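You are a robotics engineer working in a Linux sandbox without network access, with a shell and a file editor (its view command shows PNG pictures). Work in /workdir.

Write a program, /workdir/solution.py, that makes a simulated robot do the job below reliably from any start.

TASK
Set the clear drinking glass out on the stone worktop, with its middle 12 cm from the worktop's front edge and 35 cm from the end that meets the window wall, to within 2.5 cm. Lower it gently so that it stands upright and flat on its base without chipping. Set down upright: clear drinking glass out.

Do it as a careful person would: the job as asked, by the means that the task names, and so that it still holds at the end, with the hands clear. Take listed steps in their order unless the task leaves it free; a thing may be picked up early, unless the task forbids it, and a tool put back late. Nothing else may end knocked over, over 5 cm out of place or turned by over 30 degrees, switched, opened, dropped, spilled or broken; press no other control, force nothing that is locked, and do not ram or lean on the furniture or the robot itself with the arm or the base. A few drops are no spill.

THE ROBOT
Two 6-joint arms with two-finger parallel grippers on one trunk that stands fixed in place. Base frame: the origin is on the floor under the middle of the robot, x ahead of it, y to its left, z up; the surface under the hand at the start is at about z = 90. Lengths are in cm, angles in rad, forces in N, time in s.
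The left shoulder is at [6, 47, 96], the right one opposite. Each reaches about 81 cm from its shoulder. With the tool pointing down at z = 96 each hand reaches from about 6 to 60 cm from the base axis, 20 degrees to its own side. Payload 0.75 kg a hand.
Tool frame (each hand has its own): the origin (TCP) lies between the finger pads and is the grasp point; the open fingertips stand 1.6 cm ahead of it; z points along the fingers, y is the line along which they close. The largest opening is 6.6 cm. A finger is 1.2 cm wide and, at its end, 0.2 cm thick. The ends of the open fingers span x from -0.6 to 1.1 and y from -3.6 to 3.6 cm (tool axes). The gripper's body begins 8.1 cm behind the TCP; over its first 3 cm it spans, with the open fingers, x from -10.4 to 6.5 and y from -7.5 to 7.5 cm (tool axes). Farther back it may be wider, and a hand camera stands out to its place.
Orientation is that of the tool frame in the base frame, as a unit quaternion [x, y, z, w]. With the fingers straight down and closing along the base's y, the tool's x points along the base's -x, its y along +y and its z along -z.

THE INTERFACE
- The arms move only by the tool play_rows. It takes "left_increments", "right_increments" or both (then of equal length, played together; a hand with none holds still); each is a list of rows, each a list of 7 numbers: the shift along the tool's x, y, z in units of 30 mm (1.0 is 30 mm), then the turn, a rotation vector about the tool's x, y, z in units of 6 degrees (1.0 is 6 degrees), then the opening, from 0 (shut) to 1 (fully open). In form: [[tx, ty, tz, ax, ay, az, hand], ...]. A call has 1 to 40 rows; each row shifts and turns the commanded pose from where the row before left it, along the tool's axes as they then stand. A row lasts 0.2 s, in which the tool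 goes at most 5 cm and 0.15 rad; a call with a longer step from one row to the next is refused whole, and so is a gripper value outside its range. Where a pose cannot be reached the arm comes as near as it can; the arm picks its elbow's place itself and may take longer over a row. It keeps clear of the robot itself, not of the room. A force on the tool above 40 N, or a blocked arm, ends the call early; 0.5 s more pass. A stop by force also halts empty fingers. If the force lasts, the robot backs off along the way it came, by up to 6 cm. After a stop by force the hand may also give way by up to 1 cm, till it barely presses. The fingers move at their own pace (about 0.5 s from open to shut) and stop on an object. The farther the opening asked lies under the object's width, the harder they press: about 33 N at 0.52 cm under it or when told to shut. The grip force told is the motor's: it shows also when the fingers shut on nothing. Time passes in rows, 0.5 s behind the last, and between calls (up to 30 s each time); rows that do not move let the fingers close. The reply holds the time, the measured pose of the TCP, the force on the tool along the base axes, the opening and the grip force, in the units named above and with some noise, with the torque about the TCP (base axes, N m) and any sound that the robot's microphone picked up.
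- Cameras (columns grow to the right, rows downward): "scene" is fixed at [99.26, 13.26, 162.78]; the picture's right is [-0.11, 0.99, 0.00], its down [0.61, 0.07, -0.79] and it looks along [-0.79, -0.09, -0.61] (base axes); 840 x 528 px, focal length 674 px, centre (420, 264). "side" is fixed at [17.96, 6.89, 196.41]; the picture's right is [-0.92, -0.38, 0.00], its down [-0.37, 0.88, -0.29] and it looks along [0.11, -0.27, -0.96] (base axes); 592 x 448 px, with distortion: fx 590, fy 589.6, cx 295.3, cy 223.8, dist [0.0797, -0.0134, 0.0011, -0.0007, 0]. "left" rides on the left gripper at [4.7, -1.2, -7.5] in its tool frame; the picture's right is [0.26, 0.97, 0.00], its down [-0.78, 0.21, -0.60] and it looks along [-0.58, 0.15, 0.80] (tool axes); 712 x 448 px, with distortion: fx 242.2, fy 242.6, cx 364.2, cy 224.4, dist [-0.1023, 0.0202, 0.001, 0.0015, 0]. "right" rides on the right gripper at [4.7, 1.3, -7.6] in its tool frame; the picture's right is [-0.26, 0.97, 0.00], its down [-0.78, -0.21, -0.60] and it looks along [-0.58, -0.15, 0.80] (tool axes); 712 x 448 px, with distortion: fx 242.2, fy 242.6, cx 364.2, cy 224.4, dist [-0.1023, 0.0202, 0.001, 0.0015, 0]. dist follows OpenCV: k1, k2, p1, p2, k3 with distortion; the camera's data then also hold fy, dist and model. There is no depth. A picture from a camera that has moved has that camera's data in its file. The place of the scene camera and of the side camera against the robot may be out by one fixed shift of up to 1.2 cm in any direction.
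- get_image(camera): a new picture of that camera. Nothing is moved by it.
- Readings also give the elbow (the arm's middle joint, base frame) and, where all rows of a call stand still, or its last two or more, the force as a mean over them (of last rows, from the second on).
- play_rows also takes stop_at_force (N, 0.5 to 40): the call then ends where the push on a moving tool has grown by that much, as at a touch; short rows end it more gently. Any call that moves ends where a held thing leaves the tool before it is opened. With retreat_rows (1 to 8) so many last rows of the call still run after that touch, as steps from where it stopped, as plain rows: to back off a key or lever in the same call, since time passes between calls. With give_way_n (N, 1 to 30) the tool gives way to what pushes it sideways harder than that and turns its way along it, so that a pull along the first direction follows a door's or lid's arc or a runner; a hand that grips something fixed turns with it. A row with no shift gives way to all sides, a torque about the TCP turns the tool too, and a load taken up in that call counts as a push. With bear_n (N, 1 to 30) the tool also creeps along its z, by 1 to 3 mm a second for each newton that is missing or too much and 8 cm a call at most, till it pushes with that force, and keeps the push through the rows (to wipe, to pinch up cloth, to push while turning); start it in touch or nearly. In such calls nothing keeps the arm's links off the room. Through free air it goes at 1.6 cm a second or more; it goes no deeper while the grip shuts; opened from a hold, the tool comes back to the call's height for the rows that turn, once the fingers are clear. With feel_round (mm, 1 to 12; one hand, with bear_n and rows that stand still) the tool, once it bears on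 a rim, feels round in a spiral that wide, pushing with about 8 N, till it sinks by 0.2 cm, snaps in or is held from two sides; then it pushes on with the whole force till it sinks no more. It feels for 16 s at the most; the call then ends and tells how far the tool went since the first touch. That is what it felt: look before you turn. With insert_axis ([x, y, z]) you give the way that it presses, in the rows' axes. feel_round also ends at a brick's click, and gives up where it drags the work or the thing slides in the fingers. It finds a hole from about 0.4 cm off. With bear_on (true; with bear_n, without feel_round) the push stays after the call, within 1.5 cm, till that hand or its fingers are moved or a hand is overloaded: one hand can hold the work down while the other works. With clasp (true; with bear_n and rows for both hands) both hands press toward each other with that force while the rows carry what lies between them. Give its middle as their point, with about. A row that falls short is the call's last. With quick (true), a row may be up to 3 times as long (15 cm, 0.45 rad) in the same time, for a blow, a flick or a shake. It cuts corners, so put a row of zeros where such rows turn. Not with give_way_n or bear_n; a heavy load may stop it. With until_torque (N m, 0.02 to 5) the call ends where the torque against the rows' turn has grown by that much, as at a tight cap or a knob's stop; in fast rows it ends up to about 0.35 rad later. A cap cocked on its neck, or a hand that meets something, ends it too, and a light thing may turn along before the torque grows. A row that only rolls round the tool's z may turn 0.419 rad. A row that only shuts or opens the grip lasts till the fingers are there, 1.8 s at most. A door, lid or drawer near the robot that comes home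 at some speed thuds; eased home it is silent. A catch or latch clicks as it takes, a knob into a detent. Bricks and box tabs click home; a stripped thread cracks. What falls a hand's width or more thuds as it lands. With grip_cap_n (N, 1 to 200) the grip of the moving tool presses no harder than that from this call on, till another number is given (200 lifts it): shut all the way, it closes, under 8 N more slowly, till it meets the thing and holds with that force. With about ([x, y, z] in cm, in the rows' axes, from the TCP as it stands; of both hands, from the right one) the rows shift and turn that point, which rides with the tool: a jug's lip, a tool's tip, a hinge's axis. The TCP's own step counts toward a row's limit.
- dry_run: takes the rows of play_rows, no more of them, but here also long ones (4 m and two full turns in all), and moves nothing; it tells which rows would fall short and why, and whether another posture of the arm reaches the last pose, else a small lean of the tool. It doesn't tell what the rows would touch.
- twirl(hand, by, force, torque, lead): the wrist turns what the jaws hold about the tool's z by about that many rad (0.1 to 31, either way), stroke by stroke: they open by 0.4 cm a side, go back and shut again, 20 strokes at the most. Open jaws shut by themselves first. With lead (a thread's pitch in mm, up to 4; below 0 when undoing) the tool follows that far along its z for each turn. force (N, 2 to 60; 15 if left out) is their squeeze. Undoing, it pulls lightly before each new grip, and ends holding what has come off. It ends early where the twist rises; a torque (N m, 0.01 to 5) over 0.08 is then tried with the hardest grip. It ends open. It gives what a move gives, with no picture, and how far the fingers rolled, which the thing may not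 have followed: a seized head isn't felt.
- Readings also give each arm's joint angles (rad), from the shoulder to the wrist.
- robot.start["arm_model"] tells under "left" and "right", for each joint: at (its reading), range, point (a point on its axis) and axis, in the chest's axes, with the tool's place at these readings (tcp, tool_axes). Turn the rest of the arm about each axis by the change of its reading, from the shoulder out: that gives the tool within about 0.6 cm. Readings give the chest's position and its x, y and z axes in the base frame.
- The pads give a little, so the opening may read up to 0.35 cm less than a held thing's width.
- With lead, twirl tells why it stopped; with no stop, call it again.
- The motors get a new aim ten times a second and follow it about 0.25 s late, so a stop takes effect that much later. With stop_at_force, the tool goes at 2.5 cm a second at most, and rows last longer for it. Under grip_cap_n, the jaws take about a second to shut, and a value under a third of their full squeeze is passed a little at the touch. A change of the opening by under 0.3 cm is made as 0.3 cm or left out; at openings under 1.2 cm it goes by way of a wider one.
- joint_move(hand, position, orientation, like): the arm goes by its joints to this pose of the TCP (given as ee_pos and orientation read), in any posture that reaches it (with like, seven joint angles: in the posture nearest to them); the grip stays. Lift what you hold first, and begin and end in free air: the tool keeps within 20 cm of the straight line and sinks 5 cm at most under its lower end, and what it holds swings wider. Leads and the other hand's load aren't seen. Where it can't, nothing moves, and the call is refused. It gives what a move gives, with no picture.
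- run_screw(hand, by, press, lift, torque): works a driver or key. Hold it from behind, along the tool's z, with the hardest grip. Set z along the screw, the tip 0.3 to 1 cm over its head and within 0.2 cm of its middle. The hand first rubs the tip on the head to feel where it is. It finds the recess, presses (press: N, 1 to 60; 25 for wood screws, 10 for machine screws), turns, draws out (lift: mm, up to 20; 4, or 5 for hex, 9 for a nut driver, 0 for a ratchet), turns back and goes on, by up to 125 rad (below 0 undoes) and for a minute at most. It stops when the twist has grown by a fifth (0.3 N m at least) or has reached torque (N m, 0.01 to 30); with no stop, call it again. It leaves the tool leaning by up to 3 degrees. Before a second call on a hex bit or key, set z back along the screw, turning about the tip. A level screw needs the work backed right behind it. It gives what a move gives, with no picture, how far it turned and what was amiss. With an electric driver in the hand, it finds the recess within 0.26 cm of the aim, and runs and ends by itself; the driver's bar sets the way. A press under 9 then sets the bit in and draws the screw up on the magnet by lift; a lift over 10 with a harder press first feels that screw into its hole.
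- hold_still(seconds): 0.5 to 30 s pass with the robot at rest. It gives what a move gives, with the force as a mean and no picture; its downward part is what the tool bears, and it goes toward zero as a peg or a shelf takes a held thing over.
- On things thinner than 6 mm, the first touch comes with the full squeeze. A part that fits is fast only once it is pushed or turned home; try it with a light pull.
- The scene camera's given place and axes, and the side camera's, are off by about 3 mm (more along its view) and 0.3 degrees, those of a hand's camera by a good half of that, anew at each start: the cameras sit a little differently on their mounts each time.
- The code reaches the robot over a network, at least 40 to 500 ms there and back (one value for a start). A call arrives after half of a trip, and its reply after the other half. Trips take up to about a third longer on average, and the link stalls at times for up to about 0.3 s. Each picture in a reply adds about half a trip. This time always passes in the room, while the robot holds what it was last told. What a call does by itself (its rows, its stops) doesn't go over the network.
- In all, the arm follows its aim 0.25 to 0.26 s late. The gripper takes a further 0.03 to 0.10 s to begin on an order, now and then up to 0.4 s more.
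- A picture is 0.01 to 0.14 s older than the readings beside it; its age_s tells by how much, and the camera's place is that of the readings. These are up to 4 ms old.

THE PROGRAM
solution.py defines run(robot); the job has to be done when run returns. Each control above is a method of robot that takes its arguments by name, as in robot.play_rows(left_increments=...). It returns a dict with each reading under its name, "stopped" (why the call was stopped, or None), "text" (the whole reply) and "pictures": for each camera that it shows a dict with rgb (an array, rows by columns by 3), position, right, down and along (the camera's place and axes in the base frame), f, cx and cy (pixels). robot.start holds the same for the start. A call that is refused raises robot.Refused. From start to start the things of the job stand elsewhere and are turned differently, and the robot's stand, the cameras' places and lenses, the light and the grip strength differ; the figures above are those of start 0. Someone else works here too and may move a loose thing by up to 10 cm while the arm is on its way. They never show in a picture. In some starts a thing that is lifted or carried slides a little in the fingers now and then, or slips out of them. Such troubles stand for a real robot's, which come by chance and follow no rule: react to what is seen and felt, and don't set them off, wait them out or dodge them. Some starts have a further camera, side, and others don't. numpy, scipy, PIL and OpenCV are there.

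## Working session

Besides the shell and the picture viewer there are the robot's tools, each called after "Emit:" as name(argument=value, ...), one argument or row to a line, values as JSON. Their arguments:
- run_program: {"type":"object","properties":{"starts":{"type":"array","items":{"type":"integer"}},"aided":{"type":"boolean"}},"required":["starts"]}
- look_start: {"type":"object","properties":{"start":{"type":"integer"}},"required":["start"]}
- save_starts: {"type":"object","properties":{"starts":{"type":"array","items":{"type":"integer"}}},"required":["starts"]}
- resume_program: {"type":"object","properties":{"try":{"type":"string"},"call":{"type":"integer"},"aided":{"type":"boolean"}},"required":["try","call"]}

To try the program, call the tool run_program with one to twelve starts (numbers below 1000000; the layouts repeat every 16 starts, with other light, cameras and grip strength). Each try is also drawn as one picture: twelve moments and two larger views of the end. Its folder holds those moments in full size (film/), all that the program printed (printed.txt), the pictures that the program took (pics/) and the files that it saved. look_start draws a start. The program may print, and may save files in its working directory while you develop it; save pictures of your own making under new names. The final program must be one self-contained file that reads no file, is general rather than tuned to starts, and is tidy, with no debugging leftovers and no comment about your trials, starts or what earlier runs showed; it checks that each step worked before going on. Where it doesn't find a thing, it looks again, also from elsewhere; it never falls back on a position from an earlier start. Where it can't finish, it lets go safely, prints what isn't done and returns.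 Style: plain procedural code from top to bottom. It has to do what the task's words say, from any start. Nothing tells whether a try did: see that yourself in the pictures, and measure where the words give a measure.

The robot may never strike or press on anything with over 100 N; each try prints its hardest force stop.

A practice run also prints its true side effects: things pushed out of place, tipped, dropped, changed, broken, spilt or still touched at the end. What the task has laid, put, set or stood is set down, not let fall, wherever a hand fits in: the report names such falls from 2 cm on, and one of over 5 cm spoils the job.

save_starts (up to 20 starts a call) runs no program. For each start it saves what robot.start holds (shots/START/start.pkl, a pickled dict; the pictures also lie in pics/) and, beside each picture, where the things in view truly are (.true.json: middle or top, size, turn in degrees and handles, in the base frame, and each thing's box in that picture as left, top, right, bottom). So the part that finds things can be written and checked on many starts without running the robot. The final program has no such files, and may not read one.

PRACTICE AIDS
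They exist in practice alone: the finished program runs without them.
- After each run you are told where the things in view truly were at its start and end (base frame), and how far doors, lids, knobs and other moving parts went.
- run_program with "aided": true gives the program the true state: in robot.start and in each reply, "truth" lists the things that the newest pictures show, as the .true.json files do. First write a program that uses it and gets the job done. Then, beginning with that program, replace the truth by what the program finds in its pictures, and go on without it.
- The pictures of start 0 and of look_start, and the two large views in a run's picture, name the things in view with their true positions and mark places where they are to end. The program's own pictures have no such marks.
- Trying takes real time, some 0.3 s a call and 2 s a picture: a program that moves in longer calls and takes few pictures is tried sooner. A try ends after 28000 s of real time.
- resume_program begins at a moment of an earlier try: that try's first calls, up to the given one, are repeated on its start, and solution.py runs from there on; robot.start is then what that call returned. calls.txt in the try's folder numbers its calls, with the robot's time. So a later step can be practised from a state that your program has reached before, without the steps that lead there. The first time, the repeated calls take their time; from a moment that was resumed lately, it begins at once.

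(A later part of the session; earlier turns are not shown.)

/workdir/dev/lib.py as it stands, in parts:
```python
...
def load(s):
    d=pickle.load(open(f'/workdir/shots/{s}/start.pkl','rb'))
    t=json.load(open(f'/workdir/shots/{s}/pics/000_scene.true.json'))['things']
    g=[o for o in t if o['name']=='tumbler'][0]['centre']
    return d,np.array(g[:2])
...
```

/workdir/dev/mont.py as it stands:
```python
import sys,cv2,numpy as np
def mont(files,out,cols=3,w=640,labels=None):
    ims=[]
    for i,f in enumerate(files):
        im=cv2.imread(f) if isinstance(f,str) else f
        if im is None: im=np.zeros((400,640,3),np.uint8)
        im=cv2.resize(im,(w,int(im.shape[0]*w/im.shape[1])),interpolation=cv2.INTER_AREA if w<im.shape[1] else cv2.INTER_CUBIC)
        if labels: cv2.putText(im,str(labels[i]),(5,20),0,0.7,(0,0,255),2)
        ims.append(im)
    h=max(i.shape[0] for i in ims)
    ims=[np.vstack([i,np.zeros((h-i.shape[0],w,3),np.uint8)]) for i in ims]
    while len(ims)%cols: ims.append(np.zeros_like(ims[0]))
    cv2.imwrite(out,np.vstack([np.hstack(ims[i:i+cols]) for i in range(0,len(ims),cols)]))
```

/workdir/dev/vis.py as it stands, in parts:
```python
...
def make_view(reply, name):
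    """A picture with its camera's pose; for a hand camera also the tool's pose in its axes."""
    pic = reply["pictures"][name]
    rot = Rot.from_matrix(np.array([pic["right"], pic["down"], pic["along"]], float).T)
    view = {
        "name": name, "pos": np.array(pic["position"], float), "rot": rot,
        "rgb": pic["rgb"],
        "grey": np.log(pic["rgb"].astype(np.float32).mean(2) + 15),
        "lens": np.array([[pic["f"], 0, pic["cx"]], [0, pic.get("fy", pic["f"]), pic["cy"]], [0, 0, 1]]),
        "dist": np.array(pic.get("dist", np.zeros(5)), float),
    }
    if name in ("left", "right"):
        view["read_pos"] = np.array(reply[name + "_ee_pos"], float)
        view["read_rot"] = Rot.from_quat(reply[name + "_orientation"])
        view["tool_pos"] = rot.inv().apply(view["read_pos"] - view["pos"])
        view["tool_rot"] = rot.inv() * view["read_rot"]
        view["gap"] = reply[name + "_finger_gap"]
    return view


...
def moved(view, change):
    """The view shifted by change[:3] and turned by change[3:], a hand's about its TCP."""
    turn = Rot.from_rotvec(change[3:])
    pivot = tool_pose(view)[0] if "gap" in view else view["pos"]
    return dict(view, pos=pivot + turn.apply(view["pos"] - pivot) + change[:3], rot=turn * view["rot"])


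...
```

View /workdir/dev/m1.png

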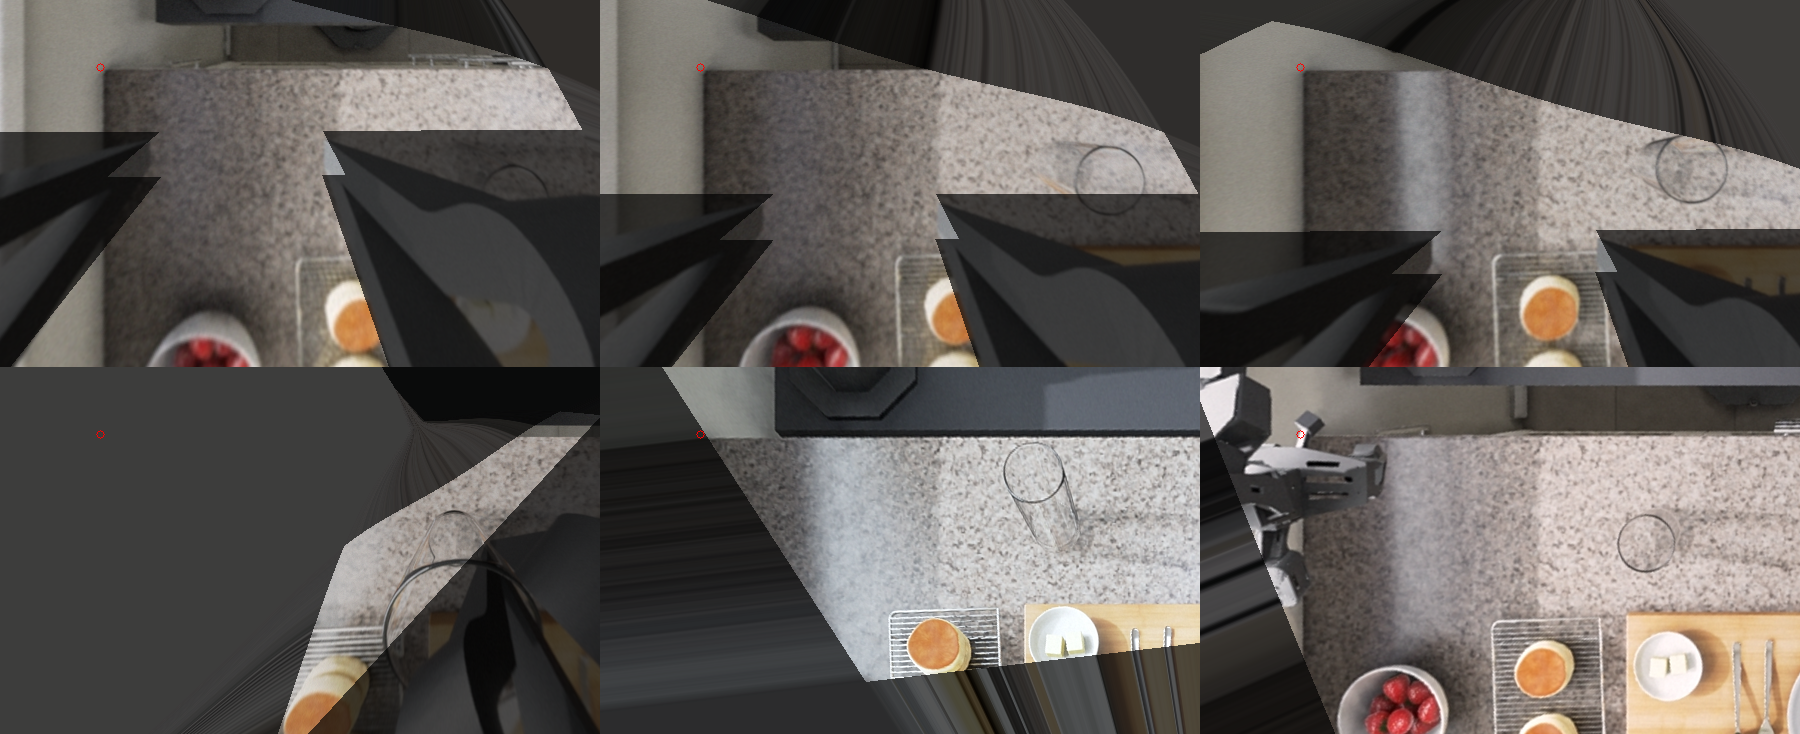

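```bash
cd /workdir; cat > dev/main.py <<'E'
"""Set the clear drinking glass out on the stone worktop.

The glass is wider than the gripper opens, so it is pinched by its wall. The arm's readings are
some degrees off, so each hand picture is first placed against the speckle of the stone; the
worktop's edges, the glass's lip and the hand are then all measured in that one frame.
Lengths are in cm, angles in rad.
"""
import cv2
import numpy as np
from scipy.ndimage import gaussian_filter1d, maximum_filter1d, uniform_filter1d
from scipy.optimize import least_squares
from scipy.spatial.transform import Rotation as Rot

FROM_FRONT = 12.0       # the glass's middle from the worktop's front edge
FROM_WALL = 35.0        # and from its end at the window wall
TOLERANCE = 2.5
NEAR_ENOUGH = 1.3       # a glass measured farther off than this is set again

TOP_Z = 90.0            # height of the worktop
LIP_HEIGHT = 9.1        # the glass's lip above its base
LIP_RADIUS = 3.87
BASE_RADIUS = 3.5
WALL_TAPER = 0.0

GRIP_DEPTH = 2.0        # TCP below the lip
STRADDLE = 0.55         # opening with one finger on each side of the wall
CARRY_HEIGHT = 1.8      # the glass's base above the worktop
WRIST_TO_TCP = 20.0
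EASY_REACH = 55.0       # from shoulder to wrist, with the elbow still well bent
SHOULDER = {"left": np.array([6.0, 47.0, 96.0]), "right": np.array([6.0, -47.0, 96.0])}

AREA = (12.0, 72.0, -90.0, 35.0)    # x and y range of the plan views
PLAN_STEP = 0.15
UP = np.array([0.0, 0.0, 1.0])


# ---------------------------------------------------------------- cameras

def make_view(reply, name):
    """A picture with its camera's pose; for a hand camera also the tool's pose in its axes."""
    pic = reply["pictures"][name]
    rot = Rot.from_matrix(np.array([pic["right"], pic["down"], pic["along"]], float).T)
    view = {
        "pos": np.array(pic["position"], float),
        "rot": rot,
        "grey": np.log(np.asarray(pic["rgb"], np.float32).mean(2) + 15),
        "lens": np.array([[pic["f"], 0, pic["cx"]], [0, pic.get("fy", pic["f"]), pic["cy"]], [0, 0, 1]]),
        "dist": np.array(pic.get("dist", np.zeros(5)), float),
        "on_hand": name in SHOULDER,
    }
    if view["on_hand"]:
        view["tool_pos"] = rot.inv().apply(reply[name + "_ee_pos"] - view["pos"])
        view["tool_rot"] = rot.inv() * Rot.from_quat(reply[name + "_orientation"])
        view["gap"] = reply[name + "_finger_gap"]
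    return view


def tool_pose(view):
    return view["pos"] + view["rot"].apply(view["tool_pos"]), view["rot"] * view["tool_rot"]


def moved(view, change):
    """The view shifted by change[:3] and turned by change[3:], a hand's about its TCP."""
    turn = Rot.from_rotvec(change[3:])
    pivot = tool_pose(view)[0] if view["on_hand"] else view["pos"]
    return dict(view, pos=pivot + turn.apply(view["pos"] - pivot) + change[:3], rot=turn * view["rot"])


def project(view, points):
    q = (points - view["pos"]) @ view["rot"].as_matrix()
    depth = np.maximum(q[..., 2], 1e-3)
    x, y = np.clip(q[..., 0] / depth, -4, 4), np.clip(q[..., 1] / depth, -4, 4)
    k1, k2, p1, p2, k3 = view["dist"]
    r2 = x * x + y * y
    gain = np.maximum(1 + r2 * (k1 + r2 * (k2 + r2 * k3)), 0.5)
    u = x * gain + 2 * p1 * x * y + p2 * (r2 + 2 * x * x)
    v = y * gain + p1 * (r2 + 2 * y * y) + 2 * p2 * x * y
    return np.stack([u, v], -1) * np.diag(view["lens"])[:2] + view["lens"][:2, 2]


def behind_fingers(view, points):
    """Which points the hand's own fingers, two wedges, may hide from its camera."""
    pos, rot = tool_pose(view)
    eye = rot.inv().apply(view["pos"] - pos)
    rays = (points - pos) @ rot.as_matrix() - eye
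    hidden = np.zeros(rays.shape[:-1], bool)
    for face in (1.1, 0.3, -0.6):
        share = (eye[0] - face) / np.maximum(-rays[..., 0], 1e-6)
        outward = np.abs(eye[1] + share * rays[..., 1]) - view["gap"] / 2
        ahead = eye[2] + share * rays[..., 2]
        hidden |= (share < 1) & (outward > -0.2) & (ahead < 1.0 - 0.45 * np.clip(outward, 0, 7))
    return hidden


def sample(view, points):
    """The picture's brightness at a 2-D array of points, and which of them are in sight."""
    uv = project(view, points).astype(np.float32)
    seen = (uv > 1).all(-1) & (uv < np.array(view["grey"].shape[::-1]) - 2).all(-1)
    if view["on_hand"]:
        seen &= ~behind_fingers(view, points)
    return cv2.remap(view["grey"], uv, None, cv2.INTER_CUBIC, borderMode=cv2.BORDER_REPLICATE), seen


def grid(box, z, step):
    xs, ys = np.arange(box[0], box[1], step), np.arange(box[2], box[3], step)
    return np.stack(np.meshgrid(xs, ys, [z], indexing="ij"), -1)[:, :, 0]


def blur(image, sigma):
    return cv2.GaussianBlur(image.astype(np.float32), (0, 0), sigma)


# ---------------------------------------------------------------- the stone's speckle

def speckle(view):
    """Plan view of the stone's speckle with the lighting taken out, and where it is in sight."""
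    plan, seen = sample(view, grid(AREA, TOP_Z, PLAN_STEP))
    fine = blur(plan, 0.8) - blur(plan, 3.5)
    return seen * fine / np.sqrt(blur(fine * fine, 5) + 2e-5), seen


def match_speckle(first, second, reach):
    """Pairs of worktop points that show the same speckle in two plan views, or None."""
    half, far = 12, int(reach / PLAN_STEP)
    both = cv2.erode((first[1] & second[1]).astype(np.uint8), np.ones((2 * half + 1,) * 2), borderValue=0)
    stride = max(8, int(np.sqrt(both.sum() / 250)))
    padded = np.pad(second[0], far)
    pairs = []
    for i, j in np.argwhere(both[::stride, ::stride]) * stride:
        patch = first[0][i - half:i + half + 1, j - half:j + half + 1]
        around = padded[i - half:i + half + 2 * far + 1, j - half:j + half + 2 * far + 1]
        fit = cv2.matchTemplate(around, patch, cv2.TM_CCOEFF_NORMED)
        _, best, _, (v, u) = cv2.minMaxLoc(fit)
        if best > 0.5 and 0 < u < 2 * far and 0 < v < 2 * far:
            before, after = np.array([[fit[u - 1, v], fit[u, v - 1]], [fit[u + 1, v], fit[u, v + 1]]])
            du, dv = (after - before) / (4 * best - 2 * after - 2 * before + 1e-6)
            pairs.append([[i, j], [i + u + du - far, j + v + dv - far]])
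    if len(pairs) < 15:
        return None
    pairs = np.array(pairs) * PLAN_STEP + [AREA[0], AREA[2]]
    _, good = cv2.findHomography(pairs[:, 0], pairs[:, 1], cv2.RANSAC, 0.12)
    if good is None or good.sum() < 15:
        return None
    pairs = pairs[good.ravel() > 0]
    return np.concatenate([pairs, np.full((len(pairs), 2, 1), TOP_Z)], -1)


def pose_spread(view):
    """How far a camera's given pose may be out: shift, then turn."""
    return np.repeat([0.5, 0.06] if view["on_hand"] else [0.7, 0.005], 3)


def link_errors(scaled, views, matched, links):
    """Pixels by which matched speckle disagrees, and the corrections in units of their spread."""
    new = [moved(v, c * pose_spread(v)) for v, c in zip(views, scaled.reshape(-1, 6))]
    errors = [scaled]
    for i, j, pairs in links:
        rays = (new[i]["rot"] * matched[i]["rot"].inv()).apply(pairs[:, 0] - matched[i]["pos"])
        ground = new[i]["pos"] + rays * (TOP_Z - new[i]["pos"][2]) / rays[:, 2:]
        errors.append((project(new[j], ground) - project(matched[j], pairs[:, 1])).ravel())
    return np.concatenate(errors)


def align_views(views):
    """The views that share speckle with another, with their poses corrected so that it agrees."""
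    scaled, now, links = np.zeros(6 * len(views)), views, []
    for reach in (7.0, 4.0, 1.0):
        plans = [speckle(v) for v in now]
        links = [(i, j, match_speckle(plans[i], plans[j], reach)) for j in range(len(now)) for i in range(j)]
        links = [link for link in links if link[2] is not None]
        scaled = least_squares(link_errors, scaled, args=(views, now, links)).x
        now = [moved(v, c * pose_spread(v)) for v, c in zip(views, scaled.reshape(-1, 6))]
    print("   links", [(i, j, len(p)) for i, j, p in links], scaled.reshape(-1, 6)[[0, -1]].round(1).tolist())  #D
    return [now[k] for k in sorted({k for link in links for k in link[:2]})]


def add_to_map(stone, view):
    """Lay a placed view's speckle into the map of the stone, weighted by how sharply it sees it."""
    plan, seen = speckle(view)
    distance = np.linalg.norm(grid(AREA, TOP_Z, PLAN_STEP) - view["pos"], axis=-1)
    pixels_per_cm = view["lens"][0, 0] * (view["pos"][2] - TOP_Z) / distance ** 2
    weight = seen * np.minimum(pixels_per_cm, 7.0) ** 2
    stone["sum"] = stone["sum"] + weight * plan
    stone["weight"] = stone["weight"] + weight


def map_errors(change, view, pixels, points):
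    return np.concatenate([change / pose_spread(view), (project(moved(view, change), points) - pixels).ravel()])


def place_view(stone, view, change):
    """The correction of a view's pose that fits it to the map, from a first guess; or None."""
    known = (stone["sum"] / np.maximum(stone["weight"], 1e-6)).astype(np.float32), stone["weight"] > 0
    for reach in (4.0, 0.8):
        now = moved(view, change)
        pairs = match_speckle(speckle(now), known, reach)
        if pairs is None:
            return None
        fit = least_squares(map_errors, change, x_scale=pose_spread(view), loss="soft_l1",
                            args=(view, project(now, pairs[:, 0]), pairs[:, 1]))
        change = fit.x
    print("   placed", len(pairs), change[:3].round(2), np.degrees(change[3:]).round(1), fit.fun.std().round(2))  #D
    return change if np.abs(change / pose_spread(view)).max() < 5 else None


# ---------------------------------------------------------------- the worktop's edges

def line_means(values, weight, bins):
    """Mean of a plan's values along parallel lines, and each line's length in sight."""
    count = gaussian_filter1d(np.bincount(bins.ravel(), weight.ravel()), 1)
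    total = gaussian_filter1d(np.bincount(bins.ravel(), (values * weight).ravel()), 1)
    return total / np.maximum(count, 1), count * PLAN_STEP


def find_edge(views, headings, region):
    """The straight line at which the stone begins, as (normal into the stone, offset), or None.

    On the stone the views agree in their speckle; on what lies below or above its plane they don't.
    """
    xy = grid(AREA, TOP_Z, PLAN_STEP)[..., :2]
    cos, sin = np.cos(np.mean(headings)), np.sin(np.mean(headings))
    grains, sights, step, step_count = [], [], 0, 0
    for view in views:
        plan, seen = sample(view, grid(AREA, TOP_Z, PLAN_STEP))
        by_x, by_y = np.gradient(blur(plan, 1.3))
        along, across = cos * by_y - sin * by_x, cos * by_x + sin * by_y
        along = along - blur(along, 4)
        grains.append(seen * along / np.sqrt(blur(along * along, 3) + 1e-6))
        sights.append(seen & region)
        if view["on_hand"]:
            step, step_count = step + sights[-1] * np.minimum(np.abs(across), 0.1), step_count + sights[-1]
    pairs = [(grains[i] * grains[j], sights[i] & sights[j]) for j in range(len(views)) for i in range(j)]
    band = int(3.0 / PLAN_STEP)
    best, best_score = None, 0.0
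    for heading in headings:
        normal = np.array([np.cos(heading), np.sin(heading)])
        offsets = xy @ normal
        bins = np.round((offsets - offsets.min()) / PLAN_STEP).astype(int)
        profiles = [line_means(product, both, bins) for product, both in pairs]
        agreement = np.max([np.where(length > 8, mean, -1) for mean, length in profiles], axis=0)
        covered = uniform_filter1d(1.0 * (agreement > -1), 2 * band + 5, mode="constant") > 0.99
        smooth = uniform_filter1d(np.clip(agreement, 0, 0.6), band)
        contrast = np.roll(smooth, -band // 2 - 2) - np.roll(smooth, band // 2 + 2)
        sharpness, length = line_means(step / np.maximum(step_count, 1), step_count > 0, bins)
        score = np.where(covered & (contrast > 0.2) & (length > 8), contrast * sharpness, 0)
        if score.max() > best_score:
            best, best_score = (normal, offsets.min() + score.argmax() * PLAN_STEP), score.max()
            k = score.argmax(); other = np.where(covered & (np.abs(np.arange(len(score)) - k) > 25), contrast, 0).max()  #D
            note = (np.degrees(heading), best[1], contrast[k], sharpness[k], length[k], other); DBG.append((offsets.min(), agreement, sharpness, contrast))  #D
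    print("   edge", np.round(note, 2) if best else None)  #D
    return best


def find_goal(views):
    """Where the glass is to stand, from the front edge and the end at the wall on the right."""
    if len(views) < 2 or not any(v["on_hand"] for v in views):
        return None
    xy = grid(AREA, TOP_Z, PLAN_STEP)[..., :2]
    front = find_edge(views, np.radians(np.arange(-10, 10.1, 0.5)), np.ones(xy.shape[:2], bool))
    if front is None:
        return None
    depth = xy @ front[0] - front[1]
    end = find_edge(views, [np.arctan2(front[0][1], front[0][0]) + np.pi / 2], (depth > 1) & (depth < 26))
    if end is None:
        return None
    return np.linalg.solve([front[0], end[0]], [front[1] + FROM_FRONT, end[1] + FROM_WALL])


# ---------------------------------------------------------------- the glass

def darkness(middle, one_side, other_side):
    """How clearly a spot is a thin dark line between its two sides, from -0.5 to 1."""
    return np.clip((np.minimum(one_side, other_side) - middle) / 0.12, -0.5, 1.0)


def lip_votes(view):
    """For each spot of the plan, how well the lip of a glass standing there shows in the view."""
    plan, seen = sample(view, grid(AREA, TOP_Z + LIP_HEIGHT, PLAN_STEP))
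    plan, seen = blur(plan, 0.5), seen.astype(np.float32)
    size = plan.shape[::-1]
    middle = (np.array(size) - 1) / 2
    votes = []
    for angle in np.linspace(0, 2 * np.pi, 72, endpoint=False):
        out = np.array([np.sin(angle), np.cos(angle)]) / PLAN_STEP
        rings = [cv2.getRectSubPix(plan, size, middle + (LIP_RADIUS + d) * out) for d in (0, -0.35, 0.35)]
        votes.append(darkness(*rings) * cv2.getRectSubPix(seen, size, middle + LIP_RADIUS * out))
    return np.mean(votes, axis=0)


def glass_candidates(views):
    """The likeliest middles of the lip of a standing glass, best first."""
    votes = sum(blur(cv2.dilate(np.maximum(lip_votes(v) - 0.1, 0), np.ones((3, 3))), 1) for v in views)
    points = grid(AREA, TOP_Z + LIP_HEIGHT, PLAN_STEP)
    found = []
    while len(found) < 3 and votes.max() > 0.05:
        found.append(points[np.unravel_index(votes.argmax(), votes.shape)])
        print("   cand", found[-1][:2].round(2), votes.max().round(2), end="")  #D
        votes[np.linalg.norm(points - found[-1], axis=-1) < LIP_RADIUS] = 0
    print()  #D
    return found


def lip_profiles(view, lip, axis, offsets):
    """Darkness across a supposed lip all round it, and how its shift and turn move each place."""
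    angles = np.linspace(0, 2 * np.pi, 360, endpoint=False)[:, None]
    first = np.cross([0, 1, 0], axis) / np.linalg.norm(np.cross([0, 1, 0], axis))
    spokes = LIP_RADIUS * (np.cos(angles) * first + np.sin(angles) * np.cross(axis, first))
    across = np.cross(np.cross(axis, spokes), view["pos"] - lip - spokes)
    across /= np.linalg.norm(across, axis=1, keepdims=True)
    strip, seen = sample(view, (lip + spokes)[:, None] + offsets[:, None] * across[:, None])
    spacing = offsets[1] - offsets[0]
    strip = gaussian_filter1d(gaussian_filter1d(strip, 2, axis=0, mode="wrap"), 0.07 / spacing, axis=1)
    side = int(round(0.3 / spacing))
    depth = np.minimum(np.roll(strip, side, 1), np.roll(strip, -side, 1)) - strip
    dark = np.tanh(np.maximum(depth, -0.03) / 0.2) * seen
    dark[:, :side] = dark[:, -side:] = 0
    return dark[::3], seen[::3], np.hstack([across, np.cross(spokes, across)[:, :2]])[::3]


def fit_lip(view, lip, axis, shift, lean):
    """Fit the lip's circle to a hand picture, within about this shift and lean of a guess.

    Gives its middle, the glass's axis and how clearly the lip shows there, from 0 to 1.
    """
    offsets = np.linspace(-2.5, 2.5, 251)
    draws = np.random.default_rng(0).normal(size=(6000, 5))
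    draws[0] = 0
    for scale in (1.0, 0.6, 0.35, 0.2, 0.12, 0.06, 0.03):
        dark, _, effect = lip_profiles(view, lip, axis, offsets)
        slack = 1 + 2 * int(8 * scale * shift)
        dark = uniform_filter1d(maximum_filter1d(dark, slack, axis=1), slack, axis=1)
        changes = draws * scale * [shift, shift, shift, lean, lean]
        places = np.clip(np.round((changes @ effect.T - offsets[0]) / 0.02).astype(int), 0, len(offsets) - 1)
        change = changes[dark[np.arange(len(dark)), places].sum(1).argmax()]
        lip, axis = lip + change[:3], Rot.from_rotvec([*change[3:], 0]).apply(axis)
    dark, seen, _ = lip_profiles(view, lip, axis, offsets)
    middle = len(offsets) // 2
    clarity = dark[:, middle].sum() / max(seen[:, middle].sum(), 0.45 * len(dark))
    print("   lip", lip.round(2), np.degrees(axis[:2]).round(1), "clarity %.2f seen %.2f" % (clarity, seen[:, middle].mean()))  #D
    return lip, axis, clarity
DBG = []  #D
E
cat > dev/t3.py <<'E'
from main import *
import pickle,time
np.set_printoptions(precision=2,suppress=True,linewidth=200)
L=pickle.load(open('../runs/004_start0/log.pkl','rb')); D=dict(L)
V=[make_view(D[t],'right') for t in ('start','v1','v4')]+[make_view(L[0][1],c) for c in('scene','side')]
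t=time.time()
A=align_views(V); print(time.time()-t)
print(find_goal(A),time.time()-t)
glass_candidates(A); print(time.time()-t)
stone={'sum':0,'weight':0}
for a in A: add_to_map(stone,a)
ch=np.zeros(6); ims=[]
for tg,r in L:
    if tg not in('v4','g1','g2','g3','shut','lift','open','up'): continue
    print(tg,[(o['centre'],o['tilt']) for o in r['truth'] if o['name']=='tumbler'])
    v=make_view(r,'right'); ch=place_view(stone,v,ch); v=moved(v,ch)
    if tg in('v4','g1','g2','up'): lip=glass_candidates([v])[0]
    fit_lip(v,lip,UP,0.4,0)
    lip2,ax,c=fit_lip(v,lip+[0,0,2*(tg=='lift')],UP,0.5,0.08)
    im=r['pictures']['right']['rgb'][...,::-1].copy()
    uv=np.stack(np.meshgrid(np.arange(712.),np.arange(448.)),-1).reshape(-1,1,2)
    ray=cv2.undistortPoints(uv,v['lens'],v['dist']).reshape(448,712,2); P=np.concatenate([ray,np.ones((448,712,1))],-1)*30@v['rot'].as_matrix().T+v['pos']
    h=behind_fingers(v,P); im[h,2]=160
    a=np.linspace(0,6.28,40)[:,None]; f=np.cross([0,1,0],ax)
    for p in project(v,lip2+LIP_RADIUS*(np.cos(a)*f+np.sin(a)*np.cross(ax,f))): cv2.circle(im,tuple(np.round(p).astype(int).tolist()),1,(0,255,0),-1)
    ims.append(im)
print(time.time()-t)
from mont import mont
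mont([ims[k] for k in (1,3,5)],'m1.png',cols=3,w=660)
E
cd dev; python3 t3.py
```

```text
   links [(0, 1, 137), (0, 2, 185), (1, 2, 204), (0, 3, 123), (1, 3, 212), (2, 3, 149), (0, 4, 138), (1, 4, 152), (2, 4, 121), (3, 4, 132)] [[-0.2, 0.3, 0.8, -0.4, 0.7, -0.1], [0.6, 0.1, -0.4, 0.4, -0.8, -0.3]]
2.6727945804595947
   edge [ 0.   25.35  0.5   0.05 92.66  0.05]
   edge [ 90.   -64.8    0.52   0.1   21.47   0.13]
[ 37.35 -29.8 ] 3.966562509536743
   cand [ 39.45 -11.55] 2.41
4.530383110046387
v4 [([39.6, -11.7, 94.6], 0)]
   placed 172 [-0.02 -0.3   0.44] [-1.9  1.7 -0.4] 0.16
   cand [ 39.45 -11.55] 0.43
   lip [ 39.31 -11.78  99.55] [0. 0.] clarity 0.58 seen 0.82
   lip [ 39.39 -11.64  99.3 ] [-1. -1.] clarity 0.59 seen 0.83
g1 [([39.6, -11.7, 94.6], 0)]
   placed 98 [ 0.11 -0.46  0.19] [-2.2  1.4 -0.3] 0.23
   cand [ 39.45 -11.55] 0.78
   lip [ 39.51 -11.54  99.1 ] [0. 0.] clarity 0.84 seen 1.00
   lip [ 39.57 -11.5   98.77] [-5.3 -0.1] clarity 0.87 seen 1.00
g2 [([39.6, -11.7, 94.6], 0)]
   placed 90 [ 0.1  -0.45  0.21] [-2.2  1.3 -0.2] 0.35
   cand [ 39.45 -11.55] 0.5
   lip [ 39.43 -11.59  99.24] [0. 0.] clarity 0.78 seen 0.82
   lip [ 39.53 -11.54  99.05] [-6.3 -1.5] clarity 0.81 seen 0.82
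g3 [([39.6, -11.7, 94.6], 0)]
   placed 77 [ 0.08 -0.43  0.2 ] [-2.2  1.4 -0.2] 0.32
   lip [ 39.44 -11.58  99.19] [0. 0.] clarity 0.71 seen 0.72
   lip [ 39.54 -11.58  99.19] [-3.5 -1. ] clarity 0.75 seen 0.72
shut [([39.9, -12.0, 94.6], 1)]
   placed 117 [ 0.08 -0.41  0.2 ] [-2.4  1.5 -0.2] 0.75
   lip [ 39.52 -11.83  99.38] [0. 0.] clarity 0.73 seen 0.42
   lip [ 39.48 -11.83  99.84] [-4.3 -8.8] clarity 0.77 seen 0.41
lift [([39.5, -12.4, 96.7], 3)]
   placed 135 [ 0.09 -0.43  0.2 ] [-2.2  1.4 -0.2] 0.36
   lip [ 39.85 -12.55 100.95] [0. 0.] clarity 0.76 seen 0.44
   lip [ 38.71 -12.13 102.66] [ -0.5 -13. ] clarity 0.65 seen 0.42
open [([39.6, -12.0, 94.6], 0)]
   placed 76 [ 0.08 -0.42  0.19] [-2.2  1.3 -0.2] 0.37
   lip [ 39.47 -11.84  99.14] [0. 0.] clarity 0.71 seen 0.69
   lip [ 39.6  -11.86  99.14] [-2.9 -1.3] clarity 0.73 seen 0.68
up [([39.6, -12.0, 94.6], 0)]
   placed 106 [ 0.09 -0.42  0.22] [-2.2  1.3 -0.3] 0.25
   cand [ 39.6  -11.85] 0.69
   lip [ 39.53 -11.83  99.17] [0. 0.] clarity 0.75 seen 1.00
   lip [ 39.57 -11.77  98.98] [-3.7  1.6] clarity 0.78 seen 1.00
9.125918626785278
```

View /workdir/dev/m1.png

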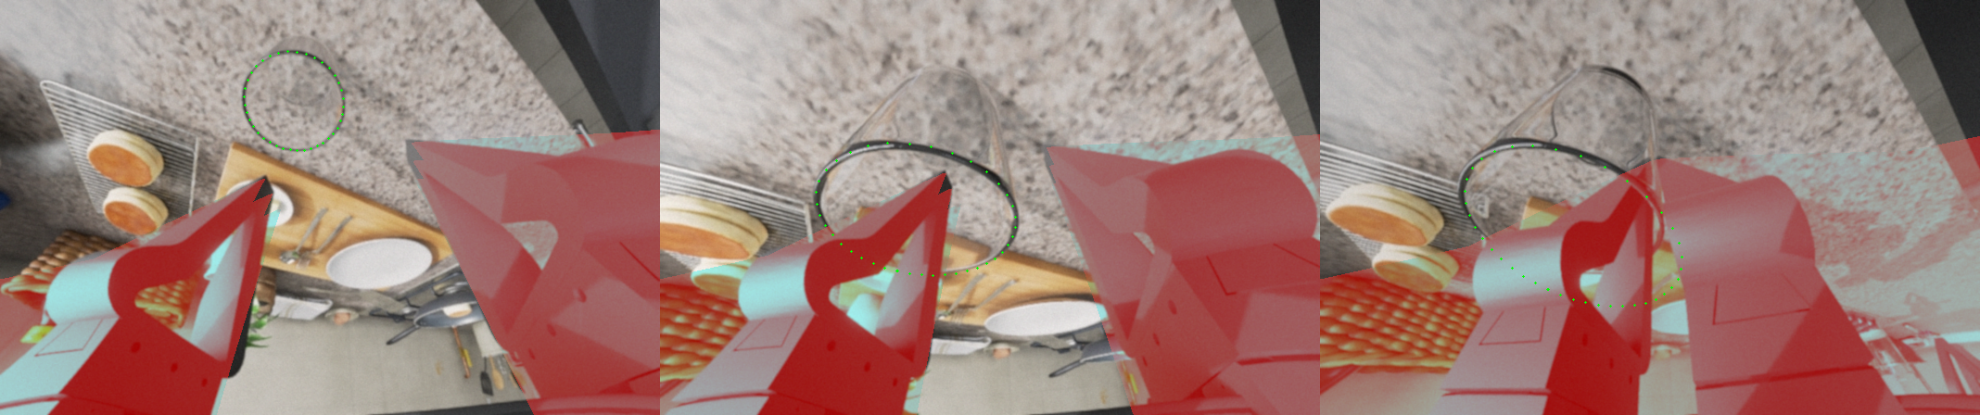

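```bash
cd /workdir; python3 - <<'E'
s=open('dev/main.py').read()
s=s.replace("np.hstack([across, np.cross(spokes, across)[:, :2]])[::3]","np.hstack([across, np.cross(spokes, across)])[::3]")
s=s.replace("(ahead < 1.0 - 0.45 * np.clip(outward, 0, 7))","(ahead < 1.3 - 0.55 * np.clip(outward, 0, 6))")
s=s[:s.index("def fit_lip")]+'''def fit_lip(view, lip, axis, freedoms):
    """Fit the lip's circle to a hand picture, from a guess.

    Each row of freedoms is a likely shift and turn of the glass. Gives the lip's middle, the
    glass's axis and how clearly the lip shows there, from 0 to 1.
    """
    offsets = np.linspace(-2.5, 2.5, 251)
    draws = np.random.default_rng(0).normal(size=(4000, len(freedoms)))
    draws[0] = 0
    used = np.zeros(len(freedoms))
    for scale in (1.0, 0.6, 0.35, 0.2, 0.1, 0.05):
        dark, _, effect = lip_profiles(view, lip, axis, offsets)
        slack = 1 + 2 * int(4 * scale)
        dark = uniform_filter1d(maximum_filter1d(dark, slack, axis=1), slack, axis=1)
        changes = scale * draws @ freedoms
        places = np.interp(changes @ effect.T, offsets, np.arange(len(offsets))).round().astype(int)
        scores = dark[np.arange(len(dark)), places].sum(1) - 0.5 * ((used + scale * draws) ** 2).sum(1)
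        best = scores.argmax()
        used += scale * draws[best]
        lip, axis = lip + changes[best, :3], Rot.from_rotvec(changes[best, 3:]).apply(axis)
    dark, seen, _ = lip_profiles(view, lip, axis, offsets)
    middle = len(offsets) // 2
    clarity = dark[:, middle].sum() / max(seen[:, middle].sum(), 0.4 * len(dark))
    print("   lip", lip.round(2), np.degrees(axis[:2]).round(1), "clarity %.2f seen %.2f" % (clarity, seen[:, middle].mean()), used.round(1))  #D
    return lip, axis, clarity


def standing_glass(view, guesses):
    """The lip's middle at the first guess where a hand picture shows the glass standing, or None."""
    for guess in guesses:
        lip, _, clarity = fit_lip(view, guess, UP, np.eye(3, 6) * 0.4)
        if clarity > CLEAR_LIP and abs(lip[2] - TOP_Z - LIP_HEIGHT) < 0.8:
            return lip
    return None


def held_glass(view, before, lip, axis):
    """Follow the pinched glass from an earlier view to this one: it can slide and swing in the pads."""
    turn = view["rot"] * before["rot"].inv()
    lip, axis = view["pos"] + turn.apply(lip - before["pos"]), turn.apply(axis)
    pos, rot = tool_pose(view)
    closing = rot.apply([0, 1, 0])
    freedoms = np.array([np.r_[0.4 * np.cross(closing, axis), 0, 0, 0],
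                         np.r_[0.1 * closing, 0, 0, 0],
                         np.r_[0.6 * axis, 0, 0, 0],
                         0.05 * np.r_[np.cross(closing, lip - pos), closing]])
    return fit_lip(view, lip, axis, freedoms)


# ---------------------------------------------------------------- the arms

def new_arm(reply, hand):
    """What is known of an arm: its last readings, its commanded pose and the readings' error."""
    arm = {"hand": hand, "reply": reply, "change": np.zeros(6), "opening": 1.0}
    arm["aim"] = read_pose(arm)
    return arm


def read_pose(arm):
    reply, hand = arm["reply"], arm["hand"]
    return np.array(reply[hand + "_ee_pos"], float), Rot.from_quat(reply[hand + "_orientation"])


def true_pose(arm):
    pos, rot = read_pose(arm)
    return pos + arm["change"][:3], Rot.from_rotvec(arm["change"][3:]) * rot


def holds_wall(arm):
    return arm["opening"] == 0 and 0.1 < arm["reply"][arm["hand"] + "_finger_gap"] < 1.2


def play(robot, arm, pos, rot, speed, opening=None):
    """Ease the commanded pose to a new one at about speed cm/s. Tells whether it ran through."""
    start_pos, start_rot = arm["aim"]
    opening = arm["opening"] if opening is None else opening
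    shift, turn = pos - start_pos, (start_rot.inv() * rot).as_rotvec()
    count = max(np.linalg.norm(shift) / (0.2 * speed), np.linalg.norm(turn) / 0.08, abs(opening - arm["opening"]) / 0.08)
    shares = (1 - np.cos(np.linspace(0, np.pi, int(np.clip(np.ceil(count), 2, 39)) + 1))) / 2
    rows = []
    for done, then in zip(shares, shares[1:]):
        step = (start_rot * Rot.from_rotvec(done * turn)).inv().apply(shift) * (then - done)
        grip = np.interp(then, [0, 1], [arm["opening"], opening])
        rows.append(np.r_[step / 3, np.degrees(turn) * (then - done) / 6, grip].tolist())
    rows.append([0.0] * 6 + [opening])
    reply = robot.play_rows(**{arm["hand"] + "_increments": rows})
    arm.update(reply=reply, aim=(pos, rot), opening=opening)
    print("  play t", reply["t"], true_pose(arm)[0].round(2), "lag", (read_pose(arm)[0] - pos).round(2), np.degrees((read_pose(arm)[1] * rot.inv()).as_rotvec()).round(1), "F", reply[arm["hand"] + "_ft_force"], "gap", reply[arm["hand"] + "_finger_gap"], reply["stopped"])  #D
    if reply["stopped"]:
        arm["aim"] = read_pose(arm)
    return not reply["stopped"]


def move_to(robot, arm, pos, rot, speed, opening=None):
    """Move to a true pose, allowing for the readings' error."""
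    change = arm["change"]
    return play(robot, arm, pos - change[:3], Rot.from_rotvec(-change[3:]) * rot, speed, opening)


def move_by(robot, arm, shift, speed):
    return play(robot, arm, arm["aim"][0] + shift, arm["aim"][1], speed)


def set_opening(robot, arm, opening):
    return play(robot, arm, *arm["aim"], 1.0, opening)


def steer_to(robot, arm, pos, rot, speed, within):
    """Command what is missing to a true pose, again and again, since the soft joints stop short."""
    for _ in range(4):
        at_pos, at_rot = true_pose(arm)
        shift, turn = pos - at_pos, rot * at_rot.inv()
        if np.linalg.norm(shift) < within and turn.magnitude() < within / 15:
            break
        if not play(robot, arm, arm["aim"][0] + shift, turn * arm["aim"][1], speed):
            return False
    return np.linalg.norm(pos - true_pose(arm)[0]) < within + 0.5


def pointing(heading, pitch, roll=0.0):
    """The tool pointing down, pitched outward along a heading, and closing across it."""
    return Rot.from_euler("ZYX", [heading, -pitch, roll]) * Rot.from_quat([0, 1, 0, 0])


def look(robot, arm, stone):
    """A new hand picture placed on the map, which also renews the readings' error; or None."""
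    for _ in range(2):
        arm["reply"] = robot.get_image(camera=arm["hand"])
        view = make_view(arm["reply"], arm["hand"])
        change = place_view(stone, view, arm["change"])
        if change is not None:
            arm["change"] = change
            return moved(view, change)
    return None


def rise(robot, arm, height):
    """Take the hand straight up to this height above the worktop, unless it is there already."""
    missing = TOP_Z + height - true_pose(arm)[0][2]
    return missing < 1 or move_by(robot, arm, missing * UP, 8.0)


# ---------------------------------------------------------------- the steps

def survey(robot, arm):
    """Look the worktop over till its edges are found. Gives the goal, the map and the placed views."""
    views = []
    for number, (pos, heading) in enumerate(SURVEY_POSES):
        move_to(robot, arm, np.array(pos), pointing(heading, 0.0), 15.0, 1.0)
        views.append(make_view(robot.get_image(camera=arm["hand"]), arm["hand"]))
        if number == 0:
            views += [make_view(robot.get_image(camera=name), name) for name in fixed_cameras(robot)]
        if number >= 2:
            placed = align_views(views)
            goal = find_goal(placed)
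            if goal is not None:
                stone = {"sum": 0.0, "weight": 0.0}
                for view in placed:
                    add_to_map(stone, view)
                return goal, stone, placed
    return None, None, None


def fixed_cameras(robot):
    return [name for name in robot.start["pictures"] if name not in SHOULDER]


def grip_pose(hand, lip):
    """The pose that pinches the wall on the side nearer the robot's middle, pitched as reach needs."""
    side = 1 if hand == "right" else -1
    out = lip - GRIP_DEPTH * UP - SHOULDER[hand]
    distance = np.hypot(out[0], out[1])
    heading = np.arctan2(out[1], out[0]) + side * np.arcsin(LIP_RADIUS / distance)
    pitches = np.radians(np.arange(15, 46))
    reach = np.hypot(distance - WRIST_TO_TCP * np.sin(pitches), out[2] + WRIST_TO_TCP * np.cos(pitches))
    pitch = pitches[np.argmax(reach <= max(EASY_REACH, reach[-1]))]
    rot = pointing(heading, pitch, side * WALL_TAPER)
    forward = np.array([np.cos(heading), np.sin(heading), 0])
    pos = lip - GRIP_DEPTH * UP + side * GRIP_RADIUS * np.cross(UP, forward)
    print("   pitch", np.degrees(pitch))  #D
    return pos, rot


def straddle(robot, arm, stone, lip):
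    """Bring one finger into the glass and one outside it, looking at it anew at each height.

    Gives the last view and the lip's middle, or None where the glass isn't seen.
    """
    heights = [11.0, 5.5, 0.0]
    level = 0
    for _ in range(8):
        pos, rot = grip_pose(arm["hand"], lip)
        if level == 0:
            arrived = move_to(robot, arm, pos + heights[0] * UP, rot, 15.0, STRADDLE)
        else:
            arrived = steer_to(robot, arm, pos + heights[level] * UP, rot, 4.0, 0.6 if heights[level] else 0.2)
        view = look(robot, arm, stone)
        if view is None:
            return None
        seen = standing_glass(view, [lip])
        if seen is None:
            seen = standing_glass(view, glass_candidates([view]))
        if seen is None:
            return None
        if level == 0:
            add_to_map(stone, view)
        off, lip = np.linalg.norm((seen - lip)[:2]), seen
        if not arrived or off > (0.5 if level == 2 else 1.5):
            rise(robot, arm, SAFE_HEIGHT)
            level = 0
        elif level == 2:
            return view, lip
        else:
            level += 1
    return None


def clearance(lip, axis, standing_z):
    """Height of the lowest point of the glass's base above the worktop."""
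    return lip[2] - standing_z + LIP_HEIGHT * (1 - axis[2]) - BASE_RADIUS * np.hypot(axis[0], axis[1])


def carry(robot, arm, stone, view, lip, place):
    """Pinch the straddled wall, carry the glass low to the place and lower it till it stands.

    Tells whether it got there in the fingers; they are still shut afterwards.
    """
    standing_z = lip[2]
    set_opening(robot, arm, 0.15)
    set_opening(robot, arm, 0.0)
    before, view = view, look(robot, arm, stone)
    if not holds_wall(arm) or view is None:
        return False
    lip, axis, _ = fit_lip(view, lip, UP, np.diag([0.4, 0.4, 0.05, 0, 0, 0])[:3])
    pos, rot = tool_pose(view)
    if not steer_to(robot, arm, pos + CARRY_HEIGHT * UP, rot, 3.0, 0.5) or not holds_wall(arm):
        return False
    before = view
    view = look(robot, arm, stone); held_glass(view, before, lip, axis)  #D
    shoulder = SHOULDER[arm["hand"]]
    swing = np.arctan2(*(place - shoulder[:2])[::-1]) - np.arctan2(*(lip - shoulder)[1::-1])
    turn = Rot.from_rotvec(swing * UP)
    target = np.r_[place, standing_z + CARRY_HEIGHT] + turn.apply(pos - lip)
    if not steer_to(robot, arm, target, turn * rot, 7.0, 1.5) or not holds_wall(arm):
        return False
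    view = look(robot, arm, stone)
    now, tilt, _ = held_glass(view, before, lip, axis)
    pos, rot = tool_pose(view)
    upright = Rot.from_rotvec(np.cross(tilt, UP))
    steer_to(robot, arm, np.r_[place, standing_z + 0.8] + upright.apply(pos - now), upright * rot, 1.5, 0.25)
    last_z = None
    for _ in range(10):
        view = look(robot, arm, stone)
        now, tilt, _ = held_glass(view, before, lip, axis)
        left, z = clearance(now, tilt, standing_z), tool_pose(view)[0][2]
        print("   clearance %.2f z %.2f" % (left, z))  #D
        if last_z is not None and last_z - z < 0.08 and left < 0.3:
            return True
        last_z = z
        move_by(robot, arm, -np.clip(left, 0.3, 0.8) * UP, 0.6)
    return False


def let_go(robot, arm):
    """Open slowly and draw the fingers straight up out of the glass."""
    set_opening(robot, arm, 0.15)
    set_opening(robot, arm, STRADDLE)
    rise(robot, arm, SAFE_HEIGHT)


def run(robot):
    left, right = new_arm(robot.start, "left"), new_arm(robot.start, "right")
    if read_pose(left)[0][1] < 35:
        rise(robot, left, SAFE_HEIGHT)
        move_to(robot, left, np.array([32.0, 42.0, 114.0]), pointing(0.0, 0.0), 15.0)
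    goal, stone, views = survey(robot, right)
    print("goal", goal)
    lip = glass_candidates(views)[0]
    view, lip = straddle(robot, right, stone, lip)
    print(carry(robot, right, stone, view, lip, goal))
    let_go(robot, right)
    view = look(robot, right, stone)
    print(standing_glass(view, glass_candidates([view]))[:2] - goal)
DBG = []  #D
'''
s=s.replace("WALL_TAPER = 0.0\n","""WALL_TAPER = 0.0
CLEAR_LIP = 0.35        # least clarity at which a fitted lip is believed
""").replace("STRADDLE = 0.55 ","""GRIP_RADIUS = 3.7       # middle of the wall from the glass's axis, at that depth
SAFE_HEIGHT = 19.0      # TCP above the worktop for travelling over the glass
STRADDLE = 0.55 """).replace("\nAREA =","""
# Places and headings of the right hand for looking at the worktop; the later ones are spares.
SURVEY_POSES = [((35.0, -42.0, 120.0), 0.0), ((43.0, -32.0, 118.0), 0.0), ((37.0, -20.0, 118.0), 0.6),
                ((38.0, -44.0, 120.0), -0.6), ((28.0, -36.0, 120.0), 0.0), ((46.0, -44.0, 116.0), 0.3)]

AREA =""")
open('dev/main.py','w').write(s)
E
cat > dev/wrap.py <<'E'

import pickle as _pk
_run = run
class _Rec:
    def __init__(s, robot):
        s._r = robot; s.start = dict(robot.start); s.Refused = robot.Refused; s.log = [('start', {}, robot.start)]
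        if _NOSIDE: s.start['pictures'] = {k: v for k, v in s.start['pictures'].items() if k != 'side'}
    def __getattr__(s, n):
        f = getattr(s._r, n)
        def g(**k):
            r = f(**k); s.log.append((n, k, r))
            if n == 'get_image':
                print('  image', k['camera'], len(s.log) - 1, 'TRUE', [(o['centre'], o['tilt'], o['foot_top_z'], o['yaw']) for o in r.get('truth') or [] if o['name'] == 'tumbler'])
            for l in r['text'].split('\n'):
                if not l.startswith(('t:', 'left', 'right', 'chest')) and n != 'get_image': print('  TEXT', l[:300])
            return r
        return g
def run(robot):
    np.set_printoptions(precision=2, suppress=True, linewidth=200)
    r = _Rec(robot)
    try: _run(r)
    finally: _pk.dump(r.log, open('log.pkl', 'wb'))
E
cat > dev/build.sh <<'E'
#!/bin/bash
# build.sh dev [noside] | final
cd /workdir
if [ "$1" = final ]; then grep -v '#D$' dev/main.py > solution.py
else (cat dev/main.py; echo "_NOSIDE = '$2' == 'noside'"; cat dev/wrap.py; cat <<'X'
import builtins as _b
def print(*a, **k):
    with open('dbg.txt', 'a') as f: _b.print(*a, **k, file=f)
X
) > solution.py; fi
python3 -c "import ast;ast.parse(open('solution.py').read())"
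E
chmod +x dev/build.sh; dev/build.sh dev
```

```text
(no output)
```

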